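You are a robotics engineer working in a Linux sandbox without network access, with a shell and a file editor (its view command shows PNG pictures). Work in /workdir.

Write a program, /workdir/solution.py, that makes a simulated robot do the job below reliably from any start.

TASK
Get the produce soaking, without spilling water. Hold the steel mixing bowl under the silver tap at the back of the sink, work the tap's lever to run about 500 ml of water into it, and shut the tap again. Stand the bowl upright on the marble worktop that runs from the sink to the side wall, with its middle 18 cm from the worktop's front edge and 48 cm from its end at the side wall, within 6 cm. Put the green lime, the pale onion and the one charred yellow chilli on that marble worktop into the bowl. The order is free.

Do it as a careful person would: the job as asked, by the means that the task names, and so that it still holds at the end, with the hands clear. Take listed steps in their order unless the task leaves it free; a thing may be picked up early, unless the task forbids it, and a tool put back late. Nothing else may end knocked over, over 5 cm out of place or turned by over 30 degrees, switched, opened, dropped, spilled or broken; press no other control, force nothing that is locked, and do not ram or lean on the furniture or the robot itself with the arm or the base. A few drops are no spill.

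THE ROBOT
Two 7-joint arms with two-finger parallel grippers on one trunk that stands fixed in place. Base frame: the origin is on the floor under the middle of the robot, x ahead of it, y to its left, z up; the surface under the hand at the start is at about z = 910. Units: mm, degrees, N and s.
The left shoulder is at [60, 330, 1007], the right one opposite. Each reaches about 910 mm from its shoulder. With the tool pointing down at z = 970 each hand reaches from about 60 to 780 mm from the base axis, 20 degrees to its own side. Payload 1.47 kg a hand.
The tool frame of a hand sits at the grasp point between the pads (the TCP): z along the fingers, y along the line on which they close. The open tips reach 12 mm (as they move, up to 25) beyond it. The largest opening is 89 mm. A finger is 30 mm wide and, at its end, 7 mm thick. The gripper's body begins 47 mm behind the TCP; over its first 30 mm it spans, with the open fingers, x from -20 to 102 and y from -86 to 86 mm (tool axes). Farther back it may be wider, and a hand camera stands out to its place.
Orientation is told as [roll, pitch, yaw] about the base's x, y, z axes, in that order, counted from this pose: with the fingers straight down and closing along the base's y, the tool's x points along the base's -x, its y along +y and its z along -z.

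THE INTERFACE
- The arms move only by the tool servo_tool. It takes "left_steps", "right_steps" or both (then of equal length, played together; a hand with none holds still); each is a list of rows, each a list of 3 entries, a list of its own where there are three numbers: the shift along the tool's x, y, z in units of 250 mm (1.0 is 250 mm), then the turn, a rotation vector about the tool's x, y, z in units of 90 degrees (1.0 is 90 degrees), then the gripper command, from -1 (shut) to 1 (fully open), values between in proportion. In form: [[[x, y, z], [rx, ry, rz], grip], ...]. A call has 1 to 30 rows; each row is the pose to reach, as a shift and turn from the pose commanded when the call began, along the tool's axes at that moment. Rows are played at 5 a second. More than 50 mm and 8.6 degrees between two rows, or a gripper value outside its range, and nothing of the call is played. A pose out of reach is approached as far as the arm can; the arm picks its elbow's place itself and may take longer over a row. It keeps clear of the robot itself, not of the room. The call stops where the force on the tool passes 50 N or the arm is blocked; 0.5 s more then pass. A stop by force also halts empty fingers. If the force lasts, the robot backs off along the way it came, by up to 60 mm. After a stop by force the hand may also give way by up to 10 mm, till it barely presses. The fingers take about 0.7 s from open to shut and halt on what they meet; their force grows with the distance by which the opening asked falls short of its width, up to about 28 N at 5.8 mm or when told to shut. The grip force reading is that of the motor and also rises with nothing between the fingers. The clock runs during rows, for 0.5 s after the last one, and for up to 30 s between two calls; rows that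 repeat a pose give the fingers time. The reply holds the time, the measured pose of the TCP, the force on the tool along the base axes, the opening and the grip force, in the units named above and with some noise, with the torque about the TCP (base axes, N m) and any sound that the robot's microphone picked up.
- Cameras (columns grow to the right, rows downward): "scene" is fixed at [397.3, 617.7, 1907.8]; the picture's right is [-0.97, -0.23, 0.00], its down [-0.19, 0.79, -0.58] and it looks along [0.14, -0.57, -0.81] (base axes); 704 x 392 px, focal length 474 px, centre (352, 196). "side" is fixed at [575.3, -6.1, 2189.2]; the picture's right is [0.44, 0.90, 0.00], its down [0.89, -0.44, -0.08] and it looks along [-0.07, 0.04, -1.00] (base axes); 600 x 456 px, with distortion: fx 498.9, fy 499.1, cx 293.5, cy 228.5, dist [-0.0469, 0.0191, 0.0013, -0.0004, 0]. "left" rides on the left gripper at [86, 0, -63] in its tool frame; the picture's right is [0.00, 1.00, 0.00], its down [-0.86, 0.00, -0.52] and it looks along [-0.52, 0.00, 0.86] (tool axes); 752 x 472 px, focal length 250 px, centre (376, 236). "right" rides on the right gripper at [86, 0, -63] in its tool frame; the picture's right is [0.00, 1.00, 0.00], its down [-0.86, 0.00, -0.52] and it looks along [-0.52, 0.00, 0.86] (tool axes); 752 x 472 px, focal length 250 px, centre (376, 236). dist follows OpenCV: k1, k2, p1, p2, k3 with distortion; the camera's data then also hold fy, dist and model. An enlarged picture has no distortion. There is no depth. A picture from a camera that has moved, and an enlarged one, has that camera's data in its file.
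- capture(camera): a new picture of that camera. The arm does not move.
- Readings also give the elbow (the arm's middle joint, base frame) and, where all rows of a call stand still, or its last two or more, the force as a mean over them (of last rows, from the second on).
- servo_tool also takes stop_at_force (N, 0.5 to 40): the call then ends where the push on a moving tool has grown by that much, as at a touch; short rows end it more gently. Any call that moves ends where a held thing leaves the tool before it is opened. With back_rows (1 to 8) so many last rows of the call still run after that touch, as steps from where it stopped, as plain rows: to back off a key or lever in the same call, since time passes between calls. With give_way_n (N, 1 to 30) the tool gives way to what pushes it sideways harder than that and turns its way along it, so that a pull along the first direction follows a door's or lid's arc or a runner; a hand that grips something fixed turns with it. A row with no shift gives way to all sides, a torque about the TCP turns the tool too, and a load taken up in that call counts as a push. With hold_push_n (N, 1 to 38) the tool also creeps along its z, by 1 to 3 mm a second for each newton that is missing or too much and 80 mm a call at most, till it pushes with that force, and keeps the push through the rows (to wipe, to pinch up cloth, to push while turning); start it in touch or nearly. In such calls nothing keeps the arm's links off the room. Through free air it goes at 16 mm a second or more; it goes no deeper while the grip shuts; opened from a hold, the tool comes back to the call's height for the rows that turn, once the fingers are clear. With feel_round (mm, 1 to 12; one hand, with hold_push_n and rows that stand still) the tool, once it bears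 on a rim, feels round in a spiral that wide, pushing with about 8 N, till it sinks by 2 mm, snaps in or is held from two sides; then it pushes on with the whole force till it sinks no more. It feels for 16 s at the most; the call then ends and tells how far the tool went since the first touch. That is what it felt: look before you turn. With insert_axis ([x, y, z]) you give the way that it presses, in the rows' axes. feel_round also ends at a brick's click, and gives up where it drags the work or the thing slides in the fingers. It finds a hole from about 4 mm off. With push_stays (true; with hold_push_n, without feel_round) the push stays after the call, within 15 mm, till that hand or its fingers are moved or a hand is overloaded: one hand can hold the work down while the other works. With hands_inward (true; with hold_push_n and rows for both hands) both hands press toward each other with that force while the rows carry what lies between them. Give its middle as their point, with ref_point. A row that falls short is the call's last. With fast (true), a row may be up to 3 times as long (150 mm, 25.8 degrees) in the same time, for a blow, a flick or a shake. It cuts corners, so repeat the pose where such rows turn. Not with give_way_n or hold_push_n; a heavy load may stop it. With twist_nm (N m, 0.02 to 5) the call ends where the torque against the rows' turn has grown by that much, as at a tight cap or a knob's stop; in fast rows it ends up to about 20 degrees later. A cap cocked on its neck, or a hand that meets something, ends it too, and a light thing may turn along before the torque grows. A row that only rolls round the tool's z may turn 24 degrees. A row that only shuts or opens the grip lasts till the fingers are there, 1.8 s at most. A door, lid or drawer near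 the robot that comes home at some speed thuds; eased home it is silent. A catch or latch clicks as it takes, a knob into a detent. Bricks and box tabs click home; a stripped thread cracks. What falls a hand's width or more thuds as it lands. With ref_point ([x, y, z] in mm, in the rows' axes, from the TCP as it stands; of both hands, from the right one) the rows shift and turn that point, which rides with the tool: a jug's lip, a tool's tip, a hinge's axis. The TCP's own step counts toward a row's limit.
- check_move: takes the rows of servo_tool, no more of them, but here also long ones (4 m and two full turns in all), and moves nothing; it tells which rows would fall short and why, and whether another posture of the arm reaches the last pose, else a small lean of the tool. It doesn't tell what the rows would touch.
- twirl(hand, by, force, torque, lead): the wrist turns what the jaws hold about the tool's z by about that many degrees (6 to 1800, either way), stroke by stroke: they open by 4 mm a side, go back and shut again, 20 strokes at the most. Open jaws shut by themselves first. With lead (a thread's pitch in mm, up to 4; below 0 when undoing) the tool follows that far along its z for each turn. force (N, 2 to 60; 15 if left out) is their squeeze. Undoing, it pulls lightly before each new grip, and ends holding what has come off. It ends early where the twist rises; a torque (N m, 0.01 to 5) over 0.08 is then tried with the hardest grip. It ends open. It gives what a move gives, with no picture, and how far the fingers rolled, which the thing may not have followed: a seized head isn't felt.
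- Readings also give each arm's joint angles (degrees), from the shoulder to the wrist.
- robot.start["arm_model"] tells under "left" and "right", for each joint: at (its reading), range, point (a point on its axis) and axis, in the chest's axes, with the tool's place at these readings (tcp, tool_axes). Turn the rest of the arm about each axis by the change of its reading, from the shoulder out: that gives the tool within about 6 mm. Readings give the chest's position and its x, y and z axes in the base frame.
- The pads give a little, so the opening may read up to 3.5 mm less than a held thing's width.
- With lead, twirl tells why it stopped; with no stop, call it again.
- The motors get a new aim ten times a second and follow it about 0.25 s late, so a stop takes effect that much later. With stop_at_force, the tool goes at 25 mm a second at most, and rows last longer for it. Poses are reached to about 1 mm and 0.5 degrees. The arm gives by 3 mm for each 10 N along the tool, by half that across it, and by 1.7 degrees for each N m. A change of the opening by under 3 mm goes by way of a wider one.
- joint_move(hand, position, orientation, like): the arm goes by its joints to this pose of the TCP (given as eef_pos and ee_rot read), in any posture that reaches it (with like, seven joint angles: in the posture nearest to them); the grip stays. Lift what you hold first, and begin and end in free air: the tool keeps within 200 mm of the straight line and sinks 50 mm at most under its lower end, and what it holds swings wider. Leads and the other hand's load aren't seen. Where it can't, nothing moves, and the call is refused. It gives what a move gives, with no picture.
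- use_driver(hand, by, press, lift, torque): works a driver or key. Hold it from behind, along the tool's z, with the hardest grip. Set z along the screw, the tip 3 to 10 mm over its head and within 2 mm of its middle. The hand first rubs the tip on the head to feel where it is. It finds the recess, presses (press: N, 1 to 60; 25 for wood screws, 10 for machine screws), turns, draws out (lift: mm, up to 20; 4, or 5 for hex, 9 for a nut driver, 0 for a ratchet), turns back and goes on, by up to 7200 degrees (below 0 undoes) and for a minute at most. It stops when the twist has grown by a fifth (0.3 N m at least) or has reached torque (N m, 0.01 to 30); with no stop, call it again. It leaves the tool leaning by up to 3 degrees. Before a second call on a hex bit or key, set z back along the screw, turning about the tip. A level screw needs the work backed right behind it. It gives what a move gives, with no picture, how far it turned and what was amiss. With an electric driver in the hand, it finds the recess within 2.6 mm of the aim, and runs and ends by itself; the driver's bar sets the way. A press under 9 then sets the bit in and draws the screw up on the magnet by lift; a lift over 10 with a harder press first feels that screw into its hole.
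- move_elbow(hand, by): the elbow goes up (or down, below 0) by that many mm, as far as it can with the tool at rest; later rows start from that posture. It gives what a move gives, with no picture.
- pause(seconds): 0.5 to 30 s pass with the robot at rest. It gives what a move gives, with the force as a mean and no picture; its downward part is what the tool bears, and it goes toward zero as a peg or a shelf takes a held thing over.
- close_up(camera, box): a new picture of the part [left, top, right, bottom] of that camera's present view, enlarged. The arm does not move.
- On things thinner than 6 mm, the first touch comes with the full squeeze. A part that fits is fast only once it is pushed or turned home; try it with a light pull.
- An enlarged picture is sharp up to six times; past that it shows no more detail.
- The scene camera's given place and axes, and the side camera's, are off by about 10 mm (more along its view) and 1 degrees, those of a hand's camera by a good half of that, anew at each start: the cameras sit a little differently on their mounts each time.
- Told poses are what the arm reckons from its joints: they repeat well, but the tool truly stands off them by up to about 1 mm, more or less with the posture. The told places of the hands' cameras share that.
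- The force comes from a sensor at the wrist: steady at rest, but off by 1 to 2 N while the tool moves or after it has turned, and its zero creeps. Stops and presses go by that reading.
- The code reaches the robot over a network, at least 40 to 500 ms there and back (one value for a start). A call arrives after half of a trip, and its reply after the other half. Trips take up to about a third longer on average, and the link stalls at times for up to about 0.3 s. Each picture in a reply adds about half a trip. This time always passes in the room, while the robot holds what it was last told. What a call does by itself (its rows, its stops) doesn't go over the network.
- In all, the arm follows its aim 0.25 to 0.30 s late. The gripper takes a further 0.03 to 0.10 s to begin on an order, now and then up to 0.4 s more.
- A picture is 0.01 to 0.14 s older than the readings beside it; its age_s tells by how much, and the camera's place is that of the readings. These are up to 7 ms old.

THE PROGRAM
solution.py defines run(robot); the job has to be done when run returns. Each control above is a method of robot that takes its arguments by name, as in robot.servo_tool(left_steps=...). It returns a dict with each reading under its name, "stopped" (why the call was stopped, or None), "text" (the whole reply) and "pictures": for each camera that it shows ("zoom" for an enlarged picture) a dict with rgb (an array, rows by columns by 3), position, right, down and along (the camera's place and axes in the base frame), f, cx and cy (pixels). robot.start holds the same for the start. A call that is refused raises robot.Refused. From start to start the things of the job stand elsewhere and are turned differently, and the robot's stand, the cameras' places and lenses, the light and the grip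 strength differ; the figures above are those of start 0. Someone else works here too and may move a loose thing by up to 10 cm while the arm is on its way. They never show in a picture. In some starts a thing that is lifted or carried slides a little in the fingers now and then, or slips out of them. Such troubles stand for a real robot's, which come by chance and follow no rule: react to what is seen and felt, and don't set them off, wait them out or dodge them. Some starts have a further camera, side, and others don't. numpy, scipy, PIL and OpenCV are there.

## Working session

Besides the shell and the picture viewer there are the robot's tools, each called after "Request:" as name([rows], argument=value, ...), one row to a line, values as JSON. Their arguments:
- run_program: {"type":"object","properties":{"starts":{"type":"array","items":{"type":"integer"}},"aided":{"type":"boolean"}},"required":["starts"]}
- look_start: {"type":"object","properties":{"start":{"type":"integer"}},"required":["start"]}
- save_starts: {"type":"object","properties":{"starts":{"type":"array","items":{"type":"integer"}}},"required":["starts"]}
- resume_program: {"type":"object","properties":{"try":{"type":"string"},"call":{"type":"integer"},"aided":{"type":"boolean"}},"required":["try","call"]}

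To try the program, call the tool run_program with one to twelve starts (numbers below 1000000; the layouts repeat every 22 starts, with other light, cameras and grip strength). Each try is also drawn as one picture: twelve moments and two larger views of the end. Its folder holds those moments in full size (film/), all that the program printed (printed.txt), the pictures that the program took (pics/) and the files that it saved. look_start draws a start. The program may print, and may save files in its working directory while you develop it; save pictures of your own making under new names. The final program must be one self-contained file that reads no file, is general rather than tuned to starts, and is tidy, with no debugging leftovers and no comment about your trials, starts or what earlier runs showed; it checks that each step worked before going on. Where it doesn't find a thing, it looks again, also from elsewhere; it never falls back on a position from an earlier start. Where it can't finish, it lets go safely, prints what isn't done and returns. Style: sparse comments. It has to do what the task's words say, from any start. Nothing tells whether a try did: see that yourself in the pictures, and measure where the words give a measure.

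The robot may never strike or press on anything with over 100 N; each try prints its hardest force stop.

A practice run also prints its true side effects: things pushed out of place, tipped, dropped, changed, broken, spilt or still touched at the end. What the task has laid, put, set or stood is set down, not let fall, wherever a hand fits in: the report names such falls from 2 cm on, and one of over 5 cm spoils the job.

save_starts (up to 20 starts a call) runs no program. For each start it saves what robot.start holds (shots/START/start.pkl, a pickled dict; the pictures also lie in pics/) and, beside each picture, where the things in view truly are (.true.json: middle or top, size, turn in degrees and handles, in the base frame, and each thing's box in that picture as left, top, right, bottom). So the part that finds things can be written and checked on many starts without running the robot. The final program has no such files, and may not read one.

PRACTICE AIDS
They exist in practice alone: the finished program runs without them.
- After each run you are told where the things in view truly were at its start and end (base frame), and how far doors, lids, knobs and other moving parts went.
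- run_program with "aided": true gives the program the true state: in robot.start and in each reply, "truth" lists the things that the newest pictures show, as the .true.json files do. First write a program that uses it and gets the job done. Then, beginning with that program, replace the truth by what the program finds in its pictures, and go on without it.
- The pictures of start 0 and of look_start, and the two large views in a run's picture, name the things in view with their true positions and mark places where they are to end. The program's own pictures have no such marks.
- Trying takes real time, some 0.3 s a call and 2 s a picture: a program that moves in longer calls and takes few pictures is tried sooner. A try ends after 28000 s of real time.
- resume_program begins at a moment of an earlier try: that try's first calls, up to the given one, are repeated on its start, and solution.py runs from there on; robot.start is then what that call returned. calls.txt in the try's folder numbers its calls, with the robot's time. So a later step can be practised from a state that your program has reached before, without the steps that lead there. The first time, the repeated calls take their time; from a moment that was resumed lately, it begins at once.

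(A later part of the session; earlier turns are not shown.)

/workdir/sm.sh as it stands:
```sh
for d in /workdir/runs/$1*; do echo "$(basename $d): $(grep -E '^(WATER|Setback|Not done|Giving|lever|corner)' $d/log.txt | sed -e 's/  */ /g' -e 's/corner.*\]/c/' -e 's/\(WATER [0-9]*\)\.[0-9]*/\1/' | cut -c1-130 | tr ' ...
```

```bash
cd /workdir && bash sm.sh 024 && ls runs/024_start200001 && cat lg.sh && wc -l dev/*.py
```

```text
024_start123456: c 0.71;lever [0.5 0. 0. ] 0.9;WATER 507;lever [-0.2 -0.5 0. ] 0.9;
024_start200001: c 0.65;lever [-0.2 0. 0. ] 1.0;WATER 498;lever [0. 0. 0.] 1.0;Setback: row 1 steps farther than a row can; nothing moved;Setback: a move ended early: stopped (right hand): the arm was blocked (forearm on something outside); the commanded pose is now t;Setback: a move ended early: stopped (right hand): the arm was blocked (forearm on something outside); the commanded pose is now t;
024_start234567: c 0.75;lever [ 0. -1.5 0. ] 0.96;WATER 491;lever [-0.5 0. 0. ] 0.91;
024_start310003: c 0.78;lever [ 2.2 -2.5 0. ] 0.91;WATER 519;lever [0. 0. 0.] 0.88;
024_start345678: c 0.68;lever [ 0.5 -3.2 0. ] 0.96;WATER 508;lever [-0.5 -0.8 0. ] 0.96;
024_start420012: c 0.64;lever [0. 1.2 0. ] 0.9;WATER 492;lever [-0.2 -0.5 0. ] 0.89;
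024_start456789: c 0.73;lever [1.8 0.2 0. ] 0.99;WATER 503;lever [-0.2 0. 0. ] 0.97;
024_start530027: c 0.7;lever [ 0.5 -0.8 0. ] 0.91;WATER 510;lever [ 0.2 -0.5 0. ] 0.93;
024_start640009: c 0.67;lever [-0.5 0. 0. ] 0.93;WATER 489;lever [0. 0.5 0. ] 0.92;
024_start750016: c 0.7;lever [1.2 1. 0. ] 0.99;WATER 485;lever [ 0. -0.2 0. ] 0.97;
024_start860041: c 0.68;lever [ 0.8 -0.2 0. ] 0.94;WATER 490;lever [ 0.2 -1.2 0. ] 0.94;
024_start970034: c 0.68;lever [0. 1. 0.] 0.96;WATER 505;lever [ 0. -0.2 0. ] 0.96;
calls.txt
film
film.png
log.txt
pics
printed.txt
solution.py
t000.json
t001.json
t002.json
t008.json
t010.json
t013.json
t015.json
t025.json
t051.json
t073.json
t075.json
t078.json
t080.json
t086.json
t093.json
t096.json
t098.json
t104.json
t111.json
t114.json
t116.json
t123.json
t130.json
t133.json
t135.json
t146.json
# usage: lg.sh rundir from to
awk -v a=$2 -v b=$3 '/^ #/{n=substr($1,2)+0} n>=a&&n<=b' /workdir/runs/$1/log.txt | sed -e 's/  */ /g' -e 's/the force on the tool changed by.*/FORCE/' -e 's/now None//' -e 's/\.0,/,/g' -e 's/steel mixing //' | grep -v "tap lever" | cut -c1-${4:-200}
    20 dev/body.py
    37 dev/dbg.py
    38 dev/ds.py
    12 dev/e1.py
    17 dev/e2.py
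    25 dev/e3.py
    14 dev/e4.py
    41 dev/e5.py
     8 dev/e6.py
     6 dev/ed.py
    92 dev/fake.py
    29 dev/inj.py
    10 dev/k.py
    83 dev/lib.py
   289 dev/p1_core.py
   108 dev/p2_hand.py
   377 dev/p3_plan.py
   273 dev/p4_see.py
    16 dev/p4_truth.py
   399 dev/p5_job.py
    10 dev/sim.py
     9 dev/t1.py
    29 dev/t10.py
     8 dev/t11.py
    22 dev/t12.py
    10 dev/t13.py
    11 dev/t14.py
    10 dev/t2.py
    38 dev/t3.py
    16 dev/t4.py
    11 dev/t5.py
    20 dev/t6.py
    31 dev/t7.py
    10 dev/t8.py
    14 dev/t9.py
    16 dev/u.py
    28 dev/water.py
  2187 total
```

```bash
cd /workdir && cat runs/024_start200001/printed.txt | cut -c1-400; cat dev/p1_core.py dev/p2_hand.py
```

```text
"""Run water into the mixing bowl, stand it on the worktop and put the produce in.

The right hand handles the bowl and the produce, the left hand works the tap.
Lengths are in mm, angles in degrees, forces in N.
"""
from collections import Counter
from contextlib import contextmanager
from functools import partial

import cv2
import numpy as np
from scipy import ndimage
from scipy.signal import fftconvolve
from scipy.spatial.transform import Rotation
from scipy.stats import siegelslopes

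EX, EY, EZ = np.eye(3)
NOTHING = np.zeros((0, 4))
TOOL_DOWN = np.diag([-1.0, 1.0, -1.0])
CAMERA_PLACE, CAMERA_TILT = np.array([86.0, 0.0, -63.0]), 31.0
WRIST_SENSOR = np.array([0.0, 0.0, -148.0])
EASY_POSTURE = np.array([0.0, 0, 0, 100, 0, 70, 0])
STRAIGHT_ELBOW = 25.0
WIDEST = 88.8
PARKED = np.array([-25.0, -45, 0, 125, 0, 65, 0])

# The shape of the sink unit. Its x and y count from the worktop's front corner
# at the side wall, which is found in the pictures.
TOP = 910.0
DEPTH = 615.0
SINK_RIM = np.array([[95.0, 618.0], [605.0, 1158.0]])
BASIN = np.array([[132.0, 657.0], [498.0, 1115.0]])
BASIN_FLOOR = 735.0
DRAIN = np.array([353.0, 890.0, BASIN_FLOOR])
TAP_FOOT = np.array([555.0, 888.0, TOP])
OUTLET = np.array([365.0, 888.0, 1130.0])
LEVER_HUB = np.array([555.0, 828.0, 962.0])
LEVER_WAY = np.array([0.0, -0.058, 0.998])
LEVER_LENGTH = 104.0
# Edges that show in the pictures: end, end, way to the lighter side.
UNIT_EDGES = [
    ((6, 30), (6, 600), EX), ((6, 600), (6, 1150), EX), ((20, 10), (450, 10), EY), ((622, 150), (622, 600), -EX),
    ((104, 650), (104, 1130), -EX), ((130, 618), (580, 618), -EY), ((130, 1159), (580, 1159), EY),
    ((134, 700), (134, 1070), -EX), ((170, 657), (460, 657), -EY), ((170, 1117), (460, 1117), EY),
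    ((500, 700), (500, 1070), EX),
]

ML_PER_N = 102.0
BOWL_WEIGHT = 3.3
BOWL_HEIGHT = 125.0
BOWL_LIP = 129.0
BOWL_AXES = (122.0, 137.0)
BOWL_FLOOR = TOP + 7.0
RIM = TOP + BOWL_HEIGHT
BOWL_EDGES = [(RIM - 5.5, 122.5), (RIM - 1.7, 129.3)]
ROLL_CORE, ROLL_RADIUS, ROLL_HEIGHT = 20.0, 56.0, 230.0
HALF_SIZES = {"chilli": (44.0, 16.5, 10.5), "lime": (29.0, 25.0, 24.0), "onion": (37.0, 37.0, 34.0)}
SHAPES = {"lime": ((27.5, 23.0, 23.0), 23.5), "onion": ((36.0, 36.0, 31.5), 28.5)}

# Capsules (link, end, end, radius, balls) of the right arm standing straight up,
# from its shoulder. The left arm is its mirror image.
LINKS = [
    (1, (0, 80, 0), (0, 80, 112), 56, 3),
    (1, (0, 35, 112), (0, 0, 112), 50, 2),
    (2, (0, 0, 170), (0, 0, 260), 46, 3),
    (2, (52, 40, 293), (52, -84, 293), 56, 4),
    (3, (14, -78, 336), (-25, -70, 380), 52, 2),
    (3, (-25, -32, 380), (-25, 0, 380), 44, 2),
    (4, (-25, 0, 425), (-25, 0, 472), 44, 2),
    (4, (-25, -32, 508), (-25, -56, 550), 35, 2),
    (4, (-25, -58, 592), (-25, -58, 635), 36, 2),
    (5, (-25, -10, 635), (-101, 0, 635), 45, 3),
    (5, (-101, 0, 680), (-101, 0, 725), 42, 2),
]


class Failed(Exception):
    pass


def unit(v):
    v = np.asarray(v, float)
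    return v / np.linalg.norm(v, axis=-1, keepdims=True)


def norm(v):
    return np.linalg.norm(v, axis=-1)


def turn(axis, degrees):
    return Rotation.from_rotvec(unit(axis) * np.radians(degrees)[..., None]).as_matrix()


def rotvec(matrix):
    return Rotation.from_matrix(matrix).as_rotvec()


def apply(matrix, v):
    return np.einsum("...ij,...j->...i", matrix, np.asarray(v, float))


def aim(heading, dip, roll=0.0):
    """Tool axes with the fingers along a heading, dipped below level; camera on top at roll 0."""
    level = np.column_stack([EZ, -EY, EX])
    return turn(EZ, heading) @ turn(EY, dip) @ level @ turn(EZ, roll)


def at_height(xy, z):
    return np.array([xy[0], xy[1], z], float)


def tip_reach(opening):
    """How far the fingertips stand beyond the TCP."""
    return np.interp(opening, [0, 25, 45, 65, 78, 89], [25, 24.7, 23, 19.5, 16, 12])


def hand_balls(opening):
    """Balls (x, y, z, radius) that cover the gripper; the last eight are the pads."""
    half, tip = opening / 2, tip_reach(opening)
    balls = [(0, 0, -135, 44), (86, 0, -72, 22), (56, 0, -102, 13), (-38, 0, -100, 27)]
    for side in (-1, 1):
        balls += [(0, side * 27, -72, 28), (0, side * 18, -103, 37),
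                  (0, side * (half + 9), tip - 46, 15), (0, side * (0.65 * half + 43), -52, 16)]
    for side in (-1, 1):
        balls += [(x, side * (half + 4), tip - back, 8) for x in (-8, 8) for back in (8, 25)]
    return np.array(balls, float)


def bowl_radius(depth):
    """Radius of the bowl's wall at a depth below its rim."""
    return BOWL_AXES[0] * np.sqrt(np.clip(1 - (depth / BOWL_AXES[1]) ** 2, 0, 1))


def bowl_balls():
    """Balls that cover the bowl, from the middle of its rim."""
    balls = []
    for depth, count in ((4, 28), (50, 16), (90, 12), (115, 8)):
        a = np.linspace(0, 2 * np.pi, count, endpoint=False)
        r = bowl_radius(depth) - (4 if depth > 10 else 0)
        balls += [(r * np.cos(t), r * np.sin(t), -depth, 9) for t in a]
    return np.array(balls)


def segment_distance(points, a, b):
    t = np.clip((points - a) @ (b - a) / ((b - a) @ (b - a)), 0, 1)
    return norm(points - a - t[..., None] * (b - a))


class Kinematics:
    """One arm's joints and shape; every method takes a batch of postures."""

    def __init__(self, model, chest):
        self.at = np.array(model["at"], float)
        self.range = np.array(model["range"], float)
        self.points = np.array(model["point"]) + chest
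        self.axes = unit(model["axis"])
        self.tcp = np.array(model["tcp"]) + chest
        self.tool = Rotation.from_matrix(np.array(model["tool_axes"]).T).as_matrix()
        self.shoulder = self.points[0]
        self.cross = np.array([np.cross(np.eye(3), a) for a in self.axes])
        mirror = [1, -np.sign(self.shoulder[1]), 1]
        turns, shifts = self.frames(np.zeros((1, 7)))
        link, balls = [], []
        for i, a, b, radius, count in LINKS:
            for centre in np.linspace(a, b, count) * mirror + self.shoulder:
                link.append(i)
                balls.append([*turns[0, i].T @ (centre - shifts[0, i]), radius])
        self.link, self.link_balls = np.array(link), np.array(balls)

    def frames(self, q):
        angle = np.radians(q - self.at)[..., None, None]
        steps = np.eye(3) + np.sin(angle) * self.cross + (1 - np.cos(angle)) * (self.cross @ self.cross)
        offsets = self.points - apply(steps, self.points)
        turns, shifts = [steps[:, 0]], [offsets[:, 0]]
        for i in range(1, 7):
            shifts.append(shifts[-1] + apply(turns[-1], offsets[:, i]))
            turns.append(turns[-1] @ steps[:, i])
        return np.stack(turns, 1), np.stack(shifts, 1)

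    def pose(self, q):
        turns, shifts = self.frames(q)
        return turns[:, 6] @ self.tcp + shifts[:, 6], turns[:, 6] @ self.tool

    def solve(self, position, axes, q, rounds=40):
        """Least joint motion to a pose, as the arm itself takes it; also the miss in mm."""
        q = np.array(q, float)
        for done in range(rounds + 1):
            turns, shifts = self.frames(q)
            tcp = turns[:, 6] @ self.tcp + shifts[:, 6]
            error = np.hstack([(position - tcp) / 300, rotvec(axes @ (turns[:, 6] @ self.tool).swapaxes(1, 2))])
            miss = 300 * norm(error)
            if done == rounds or miss.max() < 0.2:
                return q, miss
            spin = apply(turns, self.axes)
            lever = tcp[:, None] - apply(turns, self.points) - shifts
            jac = np.concatenate([np.cross(spin, lever) / 300, spin], 2)
            step = np.degrees(jac @ np.linalg.solve(jac.swapaxes(1, 2) @ jac + 1e-3 * np.eye(6), error[..., None]))[..., 0]
            step *= 20 / np.maximum(20, np.abs(step).max(1, keepdims=True))
            q = np.clip(q + step, self.range[:, 0] + 4, self.range[:, 1] - 4)

    def balls(self, q, carried):
        """The balls of the links, then those that ride with the tool."""
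        turns, shifts = self.frames(q)
        links = apply(turns[:, self.link], self.link_balls[:, :3]) + shifts[:, self.link]
        tool = (carried[..., :3] @ self.tool.T + self.tcp) @ turns[:, 6].swapaxes(1, 2) + shifts[:, 6, None]
        radii = [np.broadcast_to(b[..., 3:], (len(q), b.shape[-2], 1)) for b in (self.link_balls, carried)]
        return np.concatenate([np.concatenate([links, tool], 1), np.concatenate(radii, 1)], 2)

    def self_gap(self, balls):
        """Room between the hand with its load and the upper arm."""
        count = len(self.link)
        return ball_gaps(balls[:, count - 2:], balls[:, :count][:, self.link <= 3]).min(1)


def ball_gaps(balls, others):
    a, b = balls[..., :3], others[..., :3]
    squared = (a * a).sum(-1)[..., None] + (b * b).sum(-1)[..., None, :] - 2 * a @ b.swapaxes(-1, -2)
    return (np.sqrt(np.maximum(squared, 0)) - others[..., None, :, 3]).min(-1) - balls[..., 3]


class Piece:
    """A piece of produce; its heading is that of its long axis, if it has one."""

    def __init__(self, name, xy, heading=None, floor=TOP):
        self.name, self.heading = name, heading
        self.length, self.width, self.height = HALF_SIZES[name]
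        self.centre = at_height(xy, floor + self.height)

    def differs(self, other):
        turned = self.name == "chilli" and abs((self.heading - other.heading + 90) % 180 - 90) > 12
        return turned or norm(self.centre - other.centre) > 12

    def balls(self):
        if self.heading is None:
            return np.array([[*self.centre, self.length]])
        end = apply(turn(EZ, self.heading), EX) * (self.length - self.width)
        return np.array([[*self.centre + end * share, self.width] for share in (-1, 0, 1)])


class Room:
    """What is known of the kitchen, in the base frame."""

    def __init__(self, corner):
        self.corner = at_height(corner, 0)
        self.bowl = None
        self.roll = None
        self.produce = {}

    def counter_gap(self, balls):
        p = balls[..., :3] - self.corner
        height = p[..., 2] - TOP
        inside = np.minimum(p[..., :2] - BASIN[0], BASIN[1] - p[..., :2]).min(-1)
        beside = np.maximum(inside, -p[..., 0])
        gap = np.where(beside > 0, np.hypot(beside, np.maximum(height, 0)), height)
        return np.minimum(gap, p[..., 2] - BASIN_FLOOR) - balls[..., 3]

    def fixed_gap(self, balls):
        """Room to the walls, the tap, the things beyond the sink and the robot's mast."""
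        p = balls[..., :3] - self.corner
        gaps = [p[..., 1], DEPTH - p[..., 0], norm(balls[..., :2] - [-77, 0]) - 60,
                norm(np.maximum([100, SINK_RIM[1, 1] + 10, -1150] - p * [1, 1, -1], 0))]
        reach = TAP_FOOT[0] - OUTLET[0]
        arch = [at_height(TAP_FOOT, 1175) + reach / 2 * np.array([np.cos(a) - 1, 0, np.sin(a)])
                for a in np.linspace(0, np.pi, 5)]
        pipe = [TAP_FOOT, *arch, OUTLET + 12 * EZ]
        gaps += [segment_distance(p, a, b) - 16 for a, b in zip(pipe, pipe[1:])]
        return np.min(gaps, 0) - balls[..., 3]

    def bowl_gap(self, balls):
        r = norm(balls[..., :2] - self.bowl)
        depth = TOP + BOWL_HEIGHT - balls[..., 2]
        lip = np.hypot(r - BOWL_LIP + 4, depth) - 4
        wall = np.abs(np.hypot(r / BOWL_AXES[0], depth / BOWL_AXES[1]) - 1) * 125 - 5
        return np.where(depth > 0, np.minimum(lip, wall), lip) - balls[..., 3]

    def gap(self, balls, ignore=()):
        gaps = [self.fixed_gap(balls)]
        if "counter" not in ignore:
            gaps.append(self.counter_gap(balls))
        if self.bowl is not None and "bowl" not in ignore:
            gaps.append(self.bowl_gap(balls))
        if self.roll is not None:
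            out = norm(balls[..., :2] - self.roll) - ROLL_RADIUS
            above = balls[..., 2] - TOP - ROLL_HEIGHT
            gaps.append(np.where(above > 0, np.hypot(np.maximum(out, 0), above), out) - balls[..., 3])
        for name, item in self.produce.items():
            if name not in ignore:
                gaps.append(ball_gaps(balls, item.balls()))
        return np.min(gaps, 0)


def between(a, b, shares):
    """Poses at these shares of the straight way from pose a to pose b."""
    swing = rotvec(b[1] @ a[1].swapaxes(-1, -2))
    return [(a[0] + (b[0] - a[0]) * s, Rotation.from_rotvec(swing * s).as_matrix() @ a[1]) for s in shares]


def steps_needed(a, b, mm, degrees):
    swing = np.degrees(norm(rotvec(b[1] @ a[1].swapaxes(-1, -2))))
    return int(np.ceil(max(np.max(norm(b[0] - a[0])) / mm, np.max(swing) / degrees, 1)))


def expect_clear(stopped):
    if stopped:
        raise Failed(f"a move ended early: {stopped}")


class Hand:
    """One arm: its latest readings, its commanded pose and its moves."""

    def __init__(self, robot, name, readings):
        self.robot, self.name, self.readings = robot, name, readings
        self.kin = Kinematics(robot.start["arm_model"][name], np.array(robot.start["chest position"]))
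        self.target = self.pose
        self.asked = self.opening

    def read(self, what):
        return np.array(self.readings[f"{self.name}_{what}"], float)

    @property
    def pose(self):
        turned = Rotation.from_euler("xyz", self.read("ee_rot"), degrees=True)
        return self.read("eef_pos"), turned.as_matrix() @ TOOL_DOWN

    @property
    def opening(self):
        return float(self.read("opening"))

    @property
    def q(self):
        return self.read("joint angles")

    def balls(self):
        return self.kin.balls(self.q[None], hand_balls(self.opening))[0]

    def pose_at(self, q):
        place, axes = self.kin.pose(q[None])
        return place[0], axes[0]

    def stands_like(self, q):
        here, there = self.kin.balls(np.array([self.q, q]), NOTHING)[:, self.kin.link > 1]
        return norm(here - there).max() < 25

    def play(self, poses, opening=None, **options):
        """Play poses as rows; returns why the arm stopped, or None."""
        openings = np.broadcast_to(self.asked if opening is None else opening, len(poses))
        self.asked = openings[-1]
        grips = np.clip(openings / 44.4 - 1, -1, 1).tolist()
        for first in range(0, len(poses), 30):
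            chunk = poses[first:first + 30]
            place, axes = self.target
            rows = [[(axes.T @ (p - place) / 250).tolist(), (np.degrees(rotvec(axes.T @ r)) / 90).tolist(), grip]
                    for (p, r), grip in zip(chunk, grips[first:])]
            reply = self.robot.servo_tool(**{f"{self.name}_steps": rows}, **options)
            self.readings.update(reply)
            short = "out of reach" in reply["text"]
            if reply["stopped"] or short:
                self.target = self.pose
                return reply["stopped"] or "out of reach"
            self.target = chunk[-1]
        return None

    def move(self, place, axes=None, opening=None, speed=200.0, spin=35.0, **options):
        """Go straight to a pose, easing in and out; speed and spin are the highest per second."""
        goal = (np.asarray(place, float), self.target[1] if axes is None else axes)
        count = steps_needed(self.target, goal, speed / 5 / 1.25, spin / 5 / 1.25)
        t = (np.arange(count) + 0.5) / count
        pace = np.cumsum(np.minimum(np.minimum(t, 1 - t), 0.2))
        return self.play(between(self.target, goal, pace / pace[-1]), opening, **options)

    def shift(self, by, **options):
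        return self.move(self.target[0] + by, **options)

    def grip(self, *openings):
        self.play([self.target] * len(openings), openings)
        return self.opening

    def swing(self, q):
        """Go by the joints; returns whether the arm took that posture."""
        place, axes = self.pose_at(q)
        angles = Rotation.from_matrix(axes @ TOOL_DOWN).as_euler("xyz", degrees=True)
        try:
            reply = self.robot.joint_move(hand=self.name, position=place.tolist(),
                                          orientation=angles.tolist(), like=q.tolist())
        except self.robot.Refused:
            return False
        self.readings.update(reply)
        self.target = self.pose
        expect_clear(reply["stopped"])
        return self.stands_like(q)

    def weight_at(self, point):
        """The weight that hangs at a point of the tool; the sensor's torque creeps far less than its force."""
        axes = self.pose[1]
        torque = 1000 * self.read("wrist_torque") - np.cross(axes @ WRIST_SENSOR, self.read("contact_force"))
        per_newton = np.cross(EZ, axes @ (point - WRIST_SENSOR))
        return torque @ per_newton / (per_newton @ per_newton)
```

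```bash
cd /workdir && cat dev/p3_plan.py
```

```text
class Planner:
    """Tries many ways at once on the model of one arm and scores the room that each leaves."""

    def __init__(self, hand, room, others):
        self.kin, self.hand, self.room, self.others = hand.kin, hand, room, others

    def gaps(self, q, carried, ignore=()):
        balls = self.kin.balls(q, carried)
        gaps = self.room.gap(balls, ignore)
        gaps[:, 0] = np.minimum(gaps[:, 0], self.kin.self_gap(balls) - 5)
        if self.others is not None:
            gaps = np.minimum(gaps, ball_gaps(balls, self.others) - 15)
        return gaps

    def gap(self, q, carried, touching=(), exempt=0):
        """The least room; the last `exempt` balls may come close to the things in `touching`."""
        gaps = self.gaps(q, carried)
        if exempt:
            gaps[:, -exempt:] = self.room.gap(self.kin.balls(q, carried)[:, -exempt:], touching)
        limits = np.minimum(q - self.kin.range[:, 0], self.kin.range[:, 1] - q).min(1)
        return np.min([gaps.min(1), 4 * limits - 16, q[:, 3] - STRAIGHT_ELBOW], 0)

    def swings_well(self, q):
        """A joint move may end with the wrist flipped where that stands over the shoulder."""
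        wrist = self.kin.balls(q, NOTHING)[:, np.argmax(self.kin.link == 5), :3] - self.kin.shoulder
        return (norm(wrist[:, :2]) > 0.8 * (wrist[:, 2] - 112)) & (wrist[:, 0] > 70) & (q[:, 5] > 8)

    def staging(self, goal, carried, rng):
        """A posture fit for a joint move, from which the goal is reached in a straight line."""
        if self.swings_well(goal[None])[0]:
            return goal
        count, (place, axes) = 200, self.kin.pose(goal[None])
        shifts = unit((place - self.kin.shoulder) * [1, 1, 0]) * rng.uniform(0, 250, (count, 1)) + rng.normal(size=(count, 3)) * 50
        q, gap = self.follow(np.tile(goal, (count, 1)), (place + shifts, axes), carried)
        gap[~self.swings_well(q)] = -100
        i = np.argmax(np.minimum(gap, 35) - 0.02 * norm(shifts))
        if gap[i] < 3:
            raise Failed(f"no clear way for the {self.hand.name} arm")
        return q[i]

    def postures(self, pose, rng):
        """A random elbow-up posture for each pose, and whether it reaches."""
        place, axes = pose
        out = place - self.kin.shoulder
        bearing = np.degrees(np.arctan2(out[:, 1], out[:, 0])) * self.kin.axes[0, 2]
        far = np.clip((norm(out) - 300) / 500, 0, 1)[:, None]
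        q = (1 - far) * [0, -25, 0, 130, 0, 70, 0] + far * [0, 50, 0, 60, 0, 40, 0]
        q += rng.normal(size=q.shape) * [25, 10, 30, 8, 25, 15, 60]
        q[:, 0] += bearing
        q, miss = self.kin.solve(place, axes, q)
        return q, (miss < 1) & (q[:, 5] > 8)

    def follow(self, q, goal, carried, touching=(), exempt=0):
        """Where the joints end on the straight way to a pose, and the least room on it."""
        start = self.kin.pose(q)
        count = steps_needed(start, goal, 25, 6)
        least = np.full(len(q), np.inf)
        for place, axes in between(start, goal, np.arange(1, count + 1) / count):
            after, miss = self.kin.solve(place, axes, q, rounds=6)
            rough = (miss > 1) | (np.abs(after - q).max(1) > 25)
            q = after
            least = np.minimum(least, np.where(rough, -100, self.gap(q, carried, touching, exempt)))
        return q, least

    def route(self, goal, carried, rng, direct=True):
        """Postures to swing through, from the present one to the goal."""
        start = self.hand.q
        wanted = min(30.0, self.gap(np.array([start, goal]), carried).min() - 3)
        shares = np.linspace(0, 1, 16)[:, None, None]

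        def least(a, b):
            way = a + (b - a) * shares
            places = self.kin.pose(way.reshape(-1, 7))[0].reshape(16, -1, 3)
            sag = np.minimum(places[0, :, 2], places[-1, :, 2]) - places[..., 2].min(0)
            stray = norm(places - places[0] - (places[-1] - places[0]) * shares).max(0)
            gap = self.gap(way.reshape(-1, 7), carried).reshape(16, -1).min(0)
            return np.where((sag < 35) & (stray < 160), gap, -100)

        if direct and least(start[None], goal[None])[0] >= wanted:
            return [goal]
        best = None
        for spread, count in ((12, 1), (25, 1), (15, 2), (25, 2), (40, 2), (30, 3)):
            stops = np.linspace(start, goal, count + 2)[:, None].repeat(150, 1)
            stops[1:-1] += spread * (rng.normal(size=(150, 7)) + 0.4 * rng.normal(size=(count, 150, 7)))
            gap = np.min([least(a, b) for a, b in zip(stops, stops[1:])], 0)
            gap[~np.all([self.swings_well(q) for q in stops[1:-1]], 0)] = -100
            i = np.argmax(np.minimum(gap, wanted) - 0.01 * norm(np.diff(stops, axis=0)).sum(0))
            if best is None or gap[i] > best[0]:
                best = gap[i], list(stops[1:, i])
            if best[0] >= wanted - 2:
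                break
        if best[0] < min(wanted - 2, 5):
            raise Failed(f"no clear way for the {self.hand.name} arm")
        return best[1]


def top(scores, count):
    return np.argsort(-scores)[:count]


def moved(balls, centres):
    radii = balls[..., 3:]
    return np.concatenate([centres, np.broadcast_to(radii, centres.shape[:-1] + radii.shape[-1:])], -1)


def in_tool(balls, pose):
    """Balls or points given in the base frame, in the tool's axes at a pose (or batch of poses)."""
    return moved(balls, (balls[..., :3] - pose[0][..., None, :]) @ pose[1])


def in_base(balls, pose):
    return moved(balls, balls[..., :3] @ pose[1].swapaxes(-1, -2) + pose[0][..., None, :])


def with_hand(opening, load):
    hand = hand_balls(opening)
    return np.concatenate([np.broadcast_to(hand, load.shape[:-2] + hand.shape), load], -2)


def back_off(pose, mm):
    return pose[0] - mm * pose[1][..., 2], pose[1]


def lever_pose(pose, hub, angle):
    """The hand's pose once it has tipped the lever forward; the pin swivels between the pads."""
    tipped = turn(-EY, angle)
    pin = tipped @ LEVER_WAY
    pads = pose[1][..., 1]
    twist = np.cross(pads, unit(pads - (pads @ pin)[..., None] * pin))
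    axes = Rotation.from_rotvec(twist).as_matrix() @ pose[1]
    held = pose[0] + PIN_AHEAD * pose[1][..., 2]
    return hub + (held - hub) @ tipped.T - PIN_AHEAD * axes[..., 2], axes


PIN_AHEAD = 6.0
PIN_HELD_AT = 82.0
LEVER_OPENING = 36.0
LEVER_BACK_OFF = 55.0


def plan_lever(planner, hub, rng):
    """A posture that holds the lever, high above the bowl and beside the water."""
    count = 1500
    heading, dip = rng.uniform(2, 30, count), rng.uniform(5, 42, count)
    axes = aim(heading, dip)
    pose = lever_pose((hub + PIN_HELD_AT * LEVER_WAY - PIN_AHEAD * axes[..., 2], axes), hub, 0.0)
    q, reached = planner.postures(pose, rng)
    outlet = planner.room.corner + OUTLET

    def merit(q):
        balls = planner.kin.balls(q, hand_balls(12))
        dry = (segment_distance(balls[..., :3], outlet, outlet - 300 * EZ) - balls[..., 3]).min(1)
        forearm = balls[:, :len(planner.kin.link)][:, planner.kin.link >= 3]
        clear = (forearm[..., 2] - forearm[..., 3]).min(1) + (forearm[..., 1] - outlet[1]).min(1)
        return np.minimum(dry, 35) + 0.15 * (clear - 1000)

    keep = top(np.where(reached, merit(q) + np.minimum(planner.gap(q, hand_balls(LEVER_OPENING)), 18), -np.inf), 100)
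    q, pose = q[keep], (pose[0][keep], pose[1][keep])
    pulled, gap_pulled = planner.follow(q, lever_pose(pose, hub, 25.0), hand_balls(12))
    before, gap_before = planner.follow(q, back_off(pose, LEVER_BACK_OFF), hand_balls(LEVER_OPENING))
    pushed = planner.follow(q, lever_pose(pose, hub, -10.0), hand_balls(12))[0]
    gap = np.where(reached[keep], np.min([gap_pulled, gap_before, pushed[:, 3] - STRAIGHT_ELBOW], 0), -100)
    i = np.argmax(2 * np.minimum(gap, 18) + np.minimum(merit(q), merit(pulled)))
    if gap[i] < 3:
        raise Failed("the lever is out of reach")
    return np.array([before[i], q[i], pulled[i]])


GRIP_DEPTH = 44.0
RIM_OPENING = 50.0
RIM_BACK_OFF = 90.0
CARRY_TILT = 6.0


def held_bowl(middle, heading, tilt=0.0):
    """The pose that pinches the bowl's wall; heading points into the bowl and tilt raises its far side."""
    slope = 2 + np.degrees(np.arctan(bowl_radius(GRIP_DEPTH + 6) - bowl_radius(GRIP_DEPTH + 7)))
    frame = turn(EZ, heading) @ turn(-EY, tilt)
    return (middle + apply(frame, [-bowl_radius(GRIP_DEPTH), 0, -GRIP_DEPTH]),
            frame @ turn(-EY, slope) @ aim(0.0, 90.0, -90.0))


def bowl_in_hand(hanging=False):
    """Balls of the hand and of the bowl as it sags there, or hangs by its lip."""
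    place, axes = held_bowl(np.zeros(3), 0.0)
    slide, sags = (25, (8.0, 22.0)) if hanging else (0, (0.0, 11.0))
    bowl = [in_tool(bowl_balls(), (place, turn(-EY, sag) @ axes)) + [0, 0, slide, 0] for sag in sags]
    return with_hand(16, np.vstack(bowl))


def low_path(room, start, goal, carried):
    """Poses from the start to just above the goal, each as low as clears the room."""
    count = steps_needed(start, goal, 20, 5)
    poses = between(start, goal, np.arange(1, count + 1) / count)
    lifts = np.arange(0, 200, 8.0)
    needed = []
    for place, axes in poses:
        gaps = room.gap(in_base(carried, (place + lifts[:, None] * EZ, axes)), ["bowl"]).min(1)
        needed.append(lifts[np.argmax(np.minimum(gaps, 25) - 0.05 * lifts)])
    needed = ndimage.uniform_filter1d(np.array(needed), 3, mode="nearest")
    return [(place + lift * EZ, axes) for (place, axes), lift in zip(poses, needed)]


def try_carry(planner, q, goal, carried):
    """The posture after carrying the bowl to the goal and drawing back, and the least room."""
    room, start = planner.room, planner.kin.pose(q[None])
    standing, room.bowl = room.bowl, None
    q, least = q[None], np.inf
    legs = [(pose, carried) for pose in low_path(room, (start[0][0], start[1][0]), goal, carried)]
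    for pose, balls in legs + [(pose, hand_balls(RIM_OPENING)) for pose in (goal, back_off(goal, RIM_BACK_OFF))]:
        q, gap = planner.follow(q, pose, balls)
        least = min(least, gap[0])
    room.bowl = standing
    return q[0], least


def bearing(planner, xy):
    out = xy[:2] - planner.kin.shoulder[:2]
    return np.degrees(np.arctan2(out[1], out[0]))


def plan_fill(planner, left_balls, rng):
    """How to take the bowl and where to hold it, so that the left arm has room at the lever."""
    room, count, carried = planner.room, 4000, bowl_in_hand()
    heading, tilt, off_middle = rng.uniform(20, 80, count), rng.uniform(2, 26, count), rng.uniform(20, 62, count)
    middle = room.corner + OUTLET - apply(turn(EZ, rng.uniform(30, 85, count)), EX) * off_middle[:, None]
    middle[:, 2] = rng.uniform(925, 1010, count)
    under = held_bowl(middle, heading, tilt)
    q, reached = planner.postures(under, rng)
    cost = 0.12 * off_middle + 0.35 * np.abs(tilt - CARRY_TILT)
    beside = Planner(planner.hand, room, left_balls)
    gap = np.full(count, -100.0)
    tried = top(np.where(reached, np.minimum(beside.gap(q, carried[::4]), 35) - cost, -np.inf), 300)
    gap[tried] = np.where(reached[tried], beside.gap(q[tried], carried), -100)

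    ways = []
    for i in top(np.minimum(gap, 35) - cost, 40):
        first = bearing(planner, room.bowl) + rng.uniform(-10, 45) * (1 + len(ways) / 30)
        before, least = try_carry(planner, q[i], held_bowl(at_height(room.bowl, RIM), first), carried)
        score = min(gap[i], 35) + 2 * min(least, 20) - cost[i] - 0.03 * abs(first - heading[i])
        ways.append((score, min(gap[i], least), before, first, (under[0][i], under[1][i])))
        if len(ways) >= 8 and max(ways, key=lambda way: way[0])[1] > 15:
            break
    best = max(ways, key=lambda way: way[0])
    print("fill", len(ways), round(best[1]), round(best[3]), best[2], [(np.round(middle[i] - room.corner), round(heading[i]), round(tilt[i]), round(off_middle[i]), round(gap[i])) for i in range(count) if (under[0][i] == best[4][0]).all()])  # DEBUG
    if best[1] < 3:
        raise Failed("the bowl can't be brought under the tap")
    return best[2:]


def plan_take(planner, spot, rng):
    """The posture before the bowl and the heading with which to move it to a spot."""
    count, bowl, open_hand = 200, planner.room.bowl, hand_balls(RIM_OPENING)
    heading = bearing(planner, bowl) + rng.normal(size=count) * 35
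    pose = held_bowl(at_height(bowl, RIM), heading)
    q, reached = planner.postures(pose, rng)
    free = (["bowl"], len(open_hand))
    before, gap = planner.follow(q, back_off(pose, RIM_BACK_OFF), open_hand, *free)
    goal = held_bowl(at_height(spot, RIM), heading)
    for leg in (goal, back_off(goal, RIM_BACK_OFF)):
        gap = np.minimum(gap, planner.follow(q, leg, open_hand, *free)[1])
    i = np.argmax(np.where(reached, np.minimum(gap, 25), -100) - 0.03 * norm(q - EASY_POSTURE))
    if not reached[i] or gap[i] < 3:
        raise Failed("the bowl is out of reach")
    return before[i], heading[i]


def plan_set_down(planner, spots, carried):
    """The first of these spots on which the held bowl can be stood, and the best heading there."""
    inward = planner.hand.target[1][:, 2]
    now = np.degrees(np.arctan2(inward[1], inward[0]))
    for spot in spots:
        headings = np.append(bearing(planner, spot) + np.arange(-45.0, 46, 15), now)
        goals = [held_bowl(at_height(spot, RIM), heading, CARRY_TILT) for heading in headings]
        gaps = [try_carry(planner, planner.hand.q, goal, carried)[1] for goal in goals]
        print("setdown", np.round(gaps))  # DEBUG
        i = np.argmax(np.minimum(gaps, 15) - 0.05 * np.abs(headings - now))
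        if gaps[i] > 4:
            return spot, headings[i]
    raise Failed("the bowl can't be stood on the worktop")


def plan_view(planner, place, target, carried, rng):
    """A posture that brings the hand's camera near a place, looking at a target; None if there is no room."""
    count = 400
    eye = place + rng.normal(size=(count, 3)) * rng.uniform(0, 90, (count, 1))
    along = unit(target - eye)
    ahead = apply(turn(EZ, bearing(planner, target) * rng.uniform(0, 1, count)), EX)
    right = unit(np.cross(along, ahead))
    axes = np.stack([np.cross(right, along), right, along], 2) @ turn(EY, CAMERA_TILT)
    q, reached = planner.postures((eye - axes @ CAMERA_PLACE, axes), rng)
    gap = np.where(reached, planner.gap(q, carried), -100)
    i = np.argmax(6 * np.minimum(gap, 40) - norm(eye - place) - 0.1 * norm(q - planner.hand.q))
    print("view", np.round(eye[i] - place), round(gap[i]), q[i])  # DEBUG
    return q[i] if gap[i] > 10 else None


def wide_enough(piece):
    return min(2 * piece.width + 26, WIDEST)


def grasp_pose(piece, axes):
    """The pose with the piece between the pads and the shut fingertips just clear of the worktop."""
    tip = tip_reach(2 * piece.width - 10)
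    place = piece.centre - (tip - 16) * axes[..., 2]
    rise = np.abs(axes[..., 2, :])
    lowest = place[..., 2] - rise @ [13, wide_enough(piece) / 2 + 5, tip]
    return place + np.maximum(TOP + 2 - lowest, 0)[..., None] * EZ, axes


def hover_pose(pose):
    return pose[0] - 85 * pose[1][..., 2] + (75 + 65 * pose[1][..., 2, 2:]) * EZ, pose[1]


def plan_pick(planner, piece, rng):
    """The posture above a piece from which it is best taken, the tool's axes and the least room."""
    count, open_hand = 3000, hand_balls(wide_enough(piece))
    flat = piece.height < 15
    skew = rng.normal(size=count) * (6 if flat else 25)
    pitch, lean = rng.uniform(-1, 1, count) * (50 if flat else 88), rng.normal(size=count) * 9
    heading = rng.uniform(0, 360, count) if piece.heading is None else piece.heading + skew + 180 * rng.integers(0, 2, count)
    pose = grasp_pose(piece, turn(EZ, heading) @ turn(EX, lean) @ turn(EY, pitch) @ TOOL_DOWN)
    cost = (0.3 * np.abs(pitch) + 1.2 * np.abs(lean)) if flat else (0.1 * np.abs(pitch) + 0.35 * np.abs(lean))
    if piece.heading is not None:
        cost += (0.5 if flat else 0.25) * np.abs(skew)
    q, reached = planner.postures(pose, rng)
    cost += 0.015 * norm(q - EASY_POSTURE)
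    gap = np.where(reached, planner.gap(q, open_hand, ["counter"], 8), -100)

    keep = top(2 * np.minimum(gap, 20) - cost, 120)
    q, pose, cost = q[keep], (pose[0][keep], pose[1][keep]), cost[keep]
    above, least = planner.follow(q, hover_pose(pose), open_hand, ["counter"], 8)
    gap = np.minimum(gap[keep], least)
    i = np.argmax(2 * np.minimum(gap, 20) - cost)
    print("pick", piece.name, round(gap[i]), "h,p,l,s", *[round(v[keep][i]) for v in (heading, pitch, lean, skew)], above[i], reached.sum())  # DEBUG
    if gap[i] < 2:
        raise Failed(f"the hand can't get at the {piece.name}")
    return above[i], pose[1][i]


def drop_pose(bowl, spot, held, axes):
    """The pose that rests the held piece (balls in the tool's axes) on a spot of the bowl's floor."""
    balls = held[:, :3] @ axes.swapaxes(-1, -2)
    place = at_height(bowl, 0) + spot - balls.mean(-2)
    place[..., 2] = BOWL_FLOOR - (balls[..., 2] - held[:, 3]).min(-1)
    return place, axes


def over_bowl(pose):
    return pose[0] + (BOWL_HEIGHT + 30) * EZ, pose[1]


def plan_drop(planner, piece, held, inside, rng):
    """The posture over the bowl, the spot in it and the tool's axes, clear of what is in there."""
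    count, hand = 1500, hand_balls(2 * piece.width + 12)
    spot = apply(turn(EZ, rng.uniform(0, 360, count)), EX) * rng.uniform(20, 42, (count, 1))
    pitch, lean = rng.normal(size=count) * 14, rng.normal(size=count) * 7
    axes = turn(EZ, rng.uniform(0, 360, count)) @ turn(EX, lean) @ turn(EY, pitch) @ TOOL_DOWN
    pose = drop_pose(planner.room.bowl, spot, held, axes)
    q, reached = planner.postures(pose, rng)
    cost = 0.1 * np.abs(pitch) + 0.2 * np.abs(lean) + 0.04 * norm(q - planner.hand.q) - 0.3 * norm(spot)
    if len(inside):
        beside = ball_gaps(in_base(np.vstack([hand, held]), pose), inside + [*planner.room.bowl, 0, 0]).min(1)
        cost -= 1.5 * np.minimum(beside, 12)
    gap = np.where(reached, planner.gap(q, hand, ["counter", "bowl"], 8), -100)
    cost -= np.minimum(planner.room.bowl_gap(in_base(hand[-8:], pose)).min(1), 5)

    keep = top(2 * np.minimum(gap, 18) - cost, 60)
    above, least = planner.follow(q[keep], over_bowl((pose[0][keep], axes[keep])), hand, ["counter", "bowl"], 8)
    gap = np.minimum(gap[keep], least)
    i = np.argmax(2 * np.minimum(gap, 18) - cost[keep])
    print("drop", piece.name, round(gap[i]), spot[keep][i], round(pitch[keep][i]), round(lean[keep][i]), len(inside) and round(beside[keep][i]), above[i])  # DEBUG
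    if gap[i] < 2:
        raise Failed("the hand can't reach into the bowl")
    return above[i], spot[keep][i], axes[keep][i]
```

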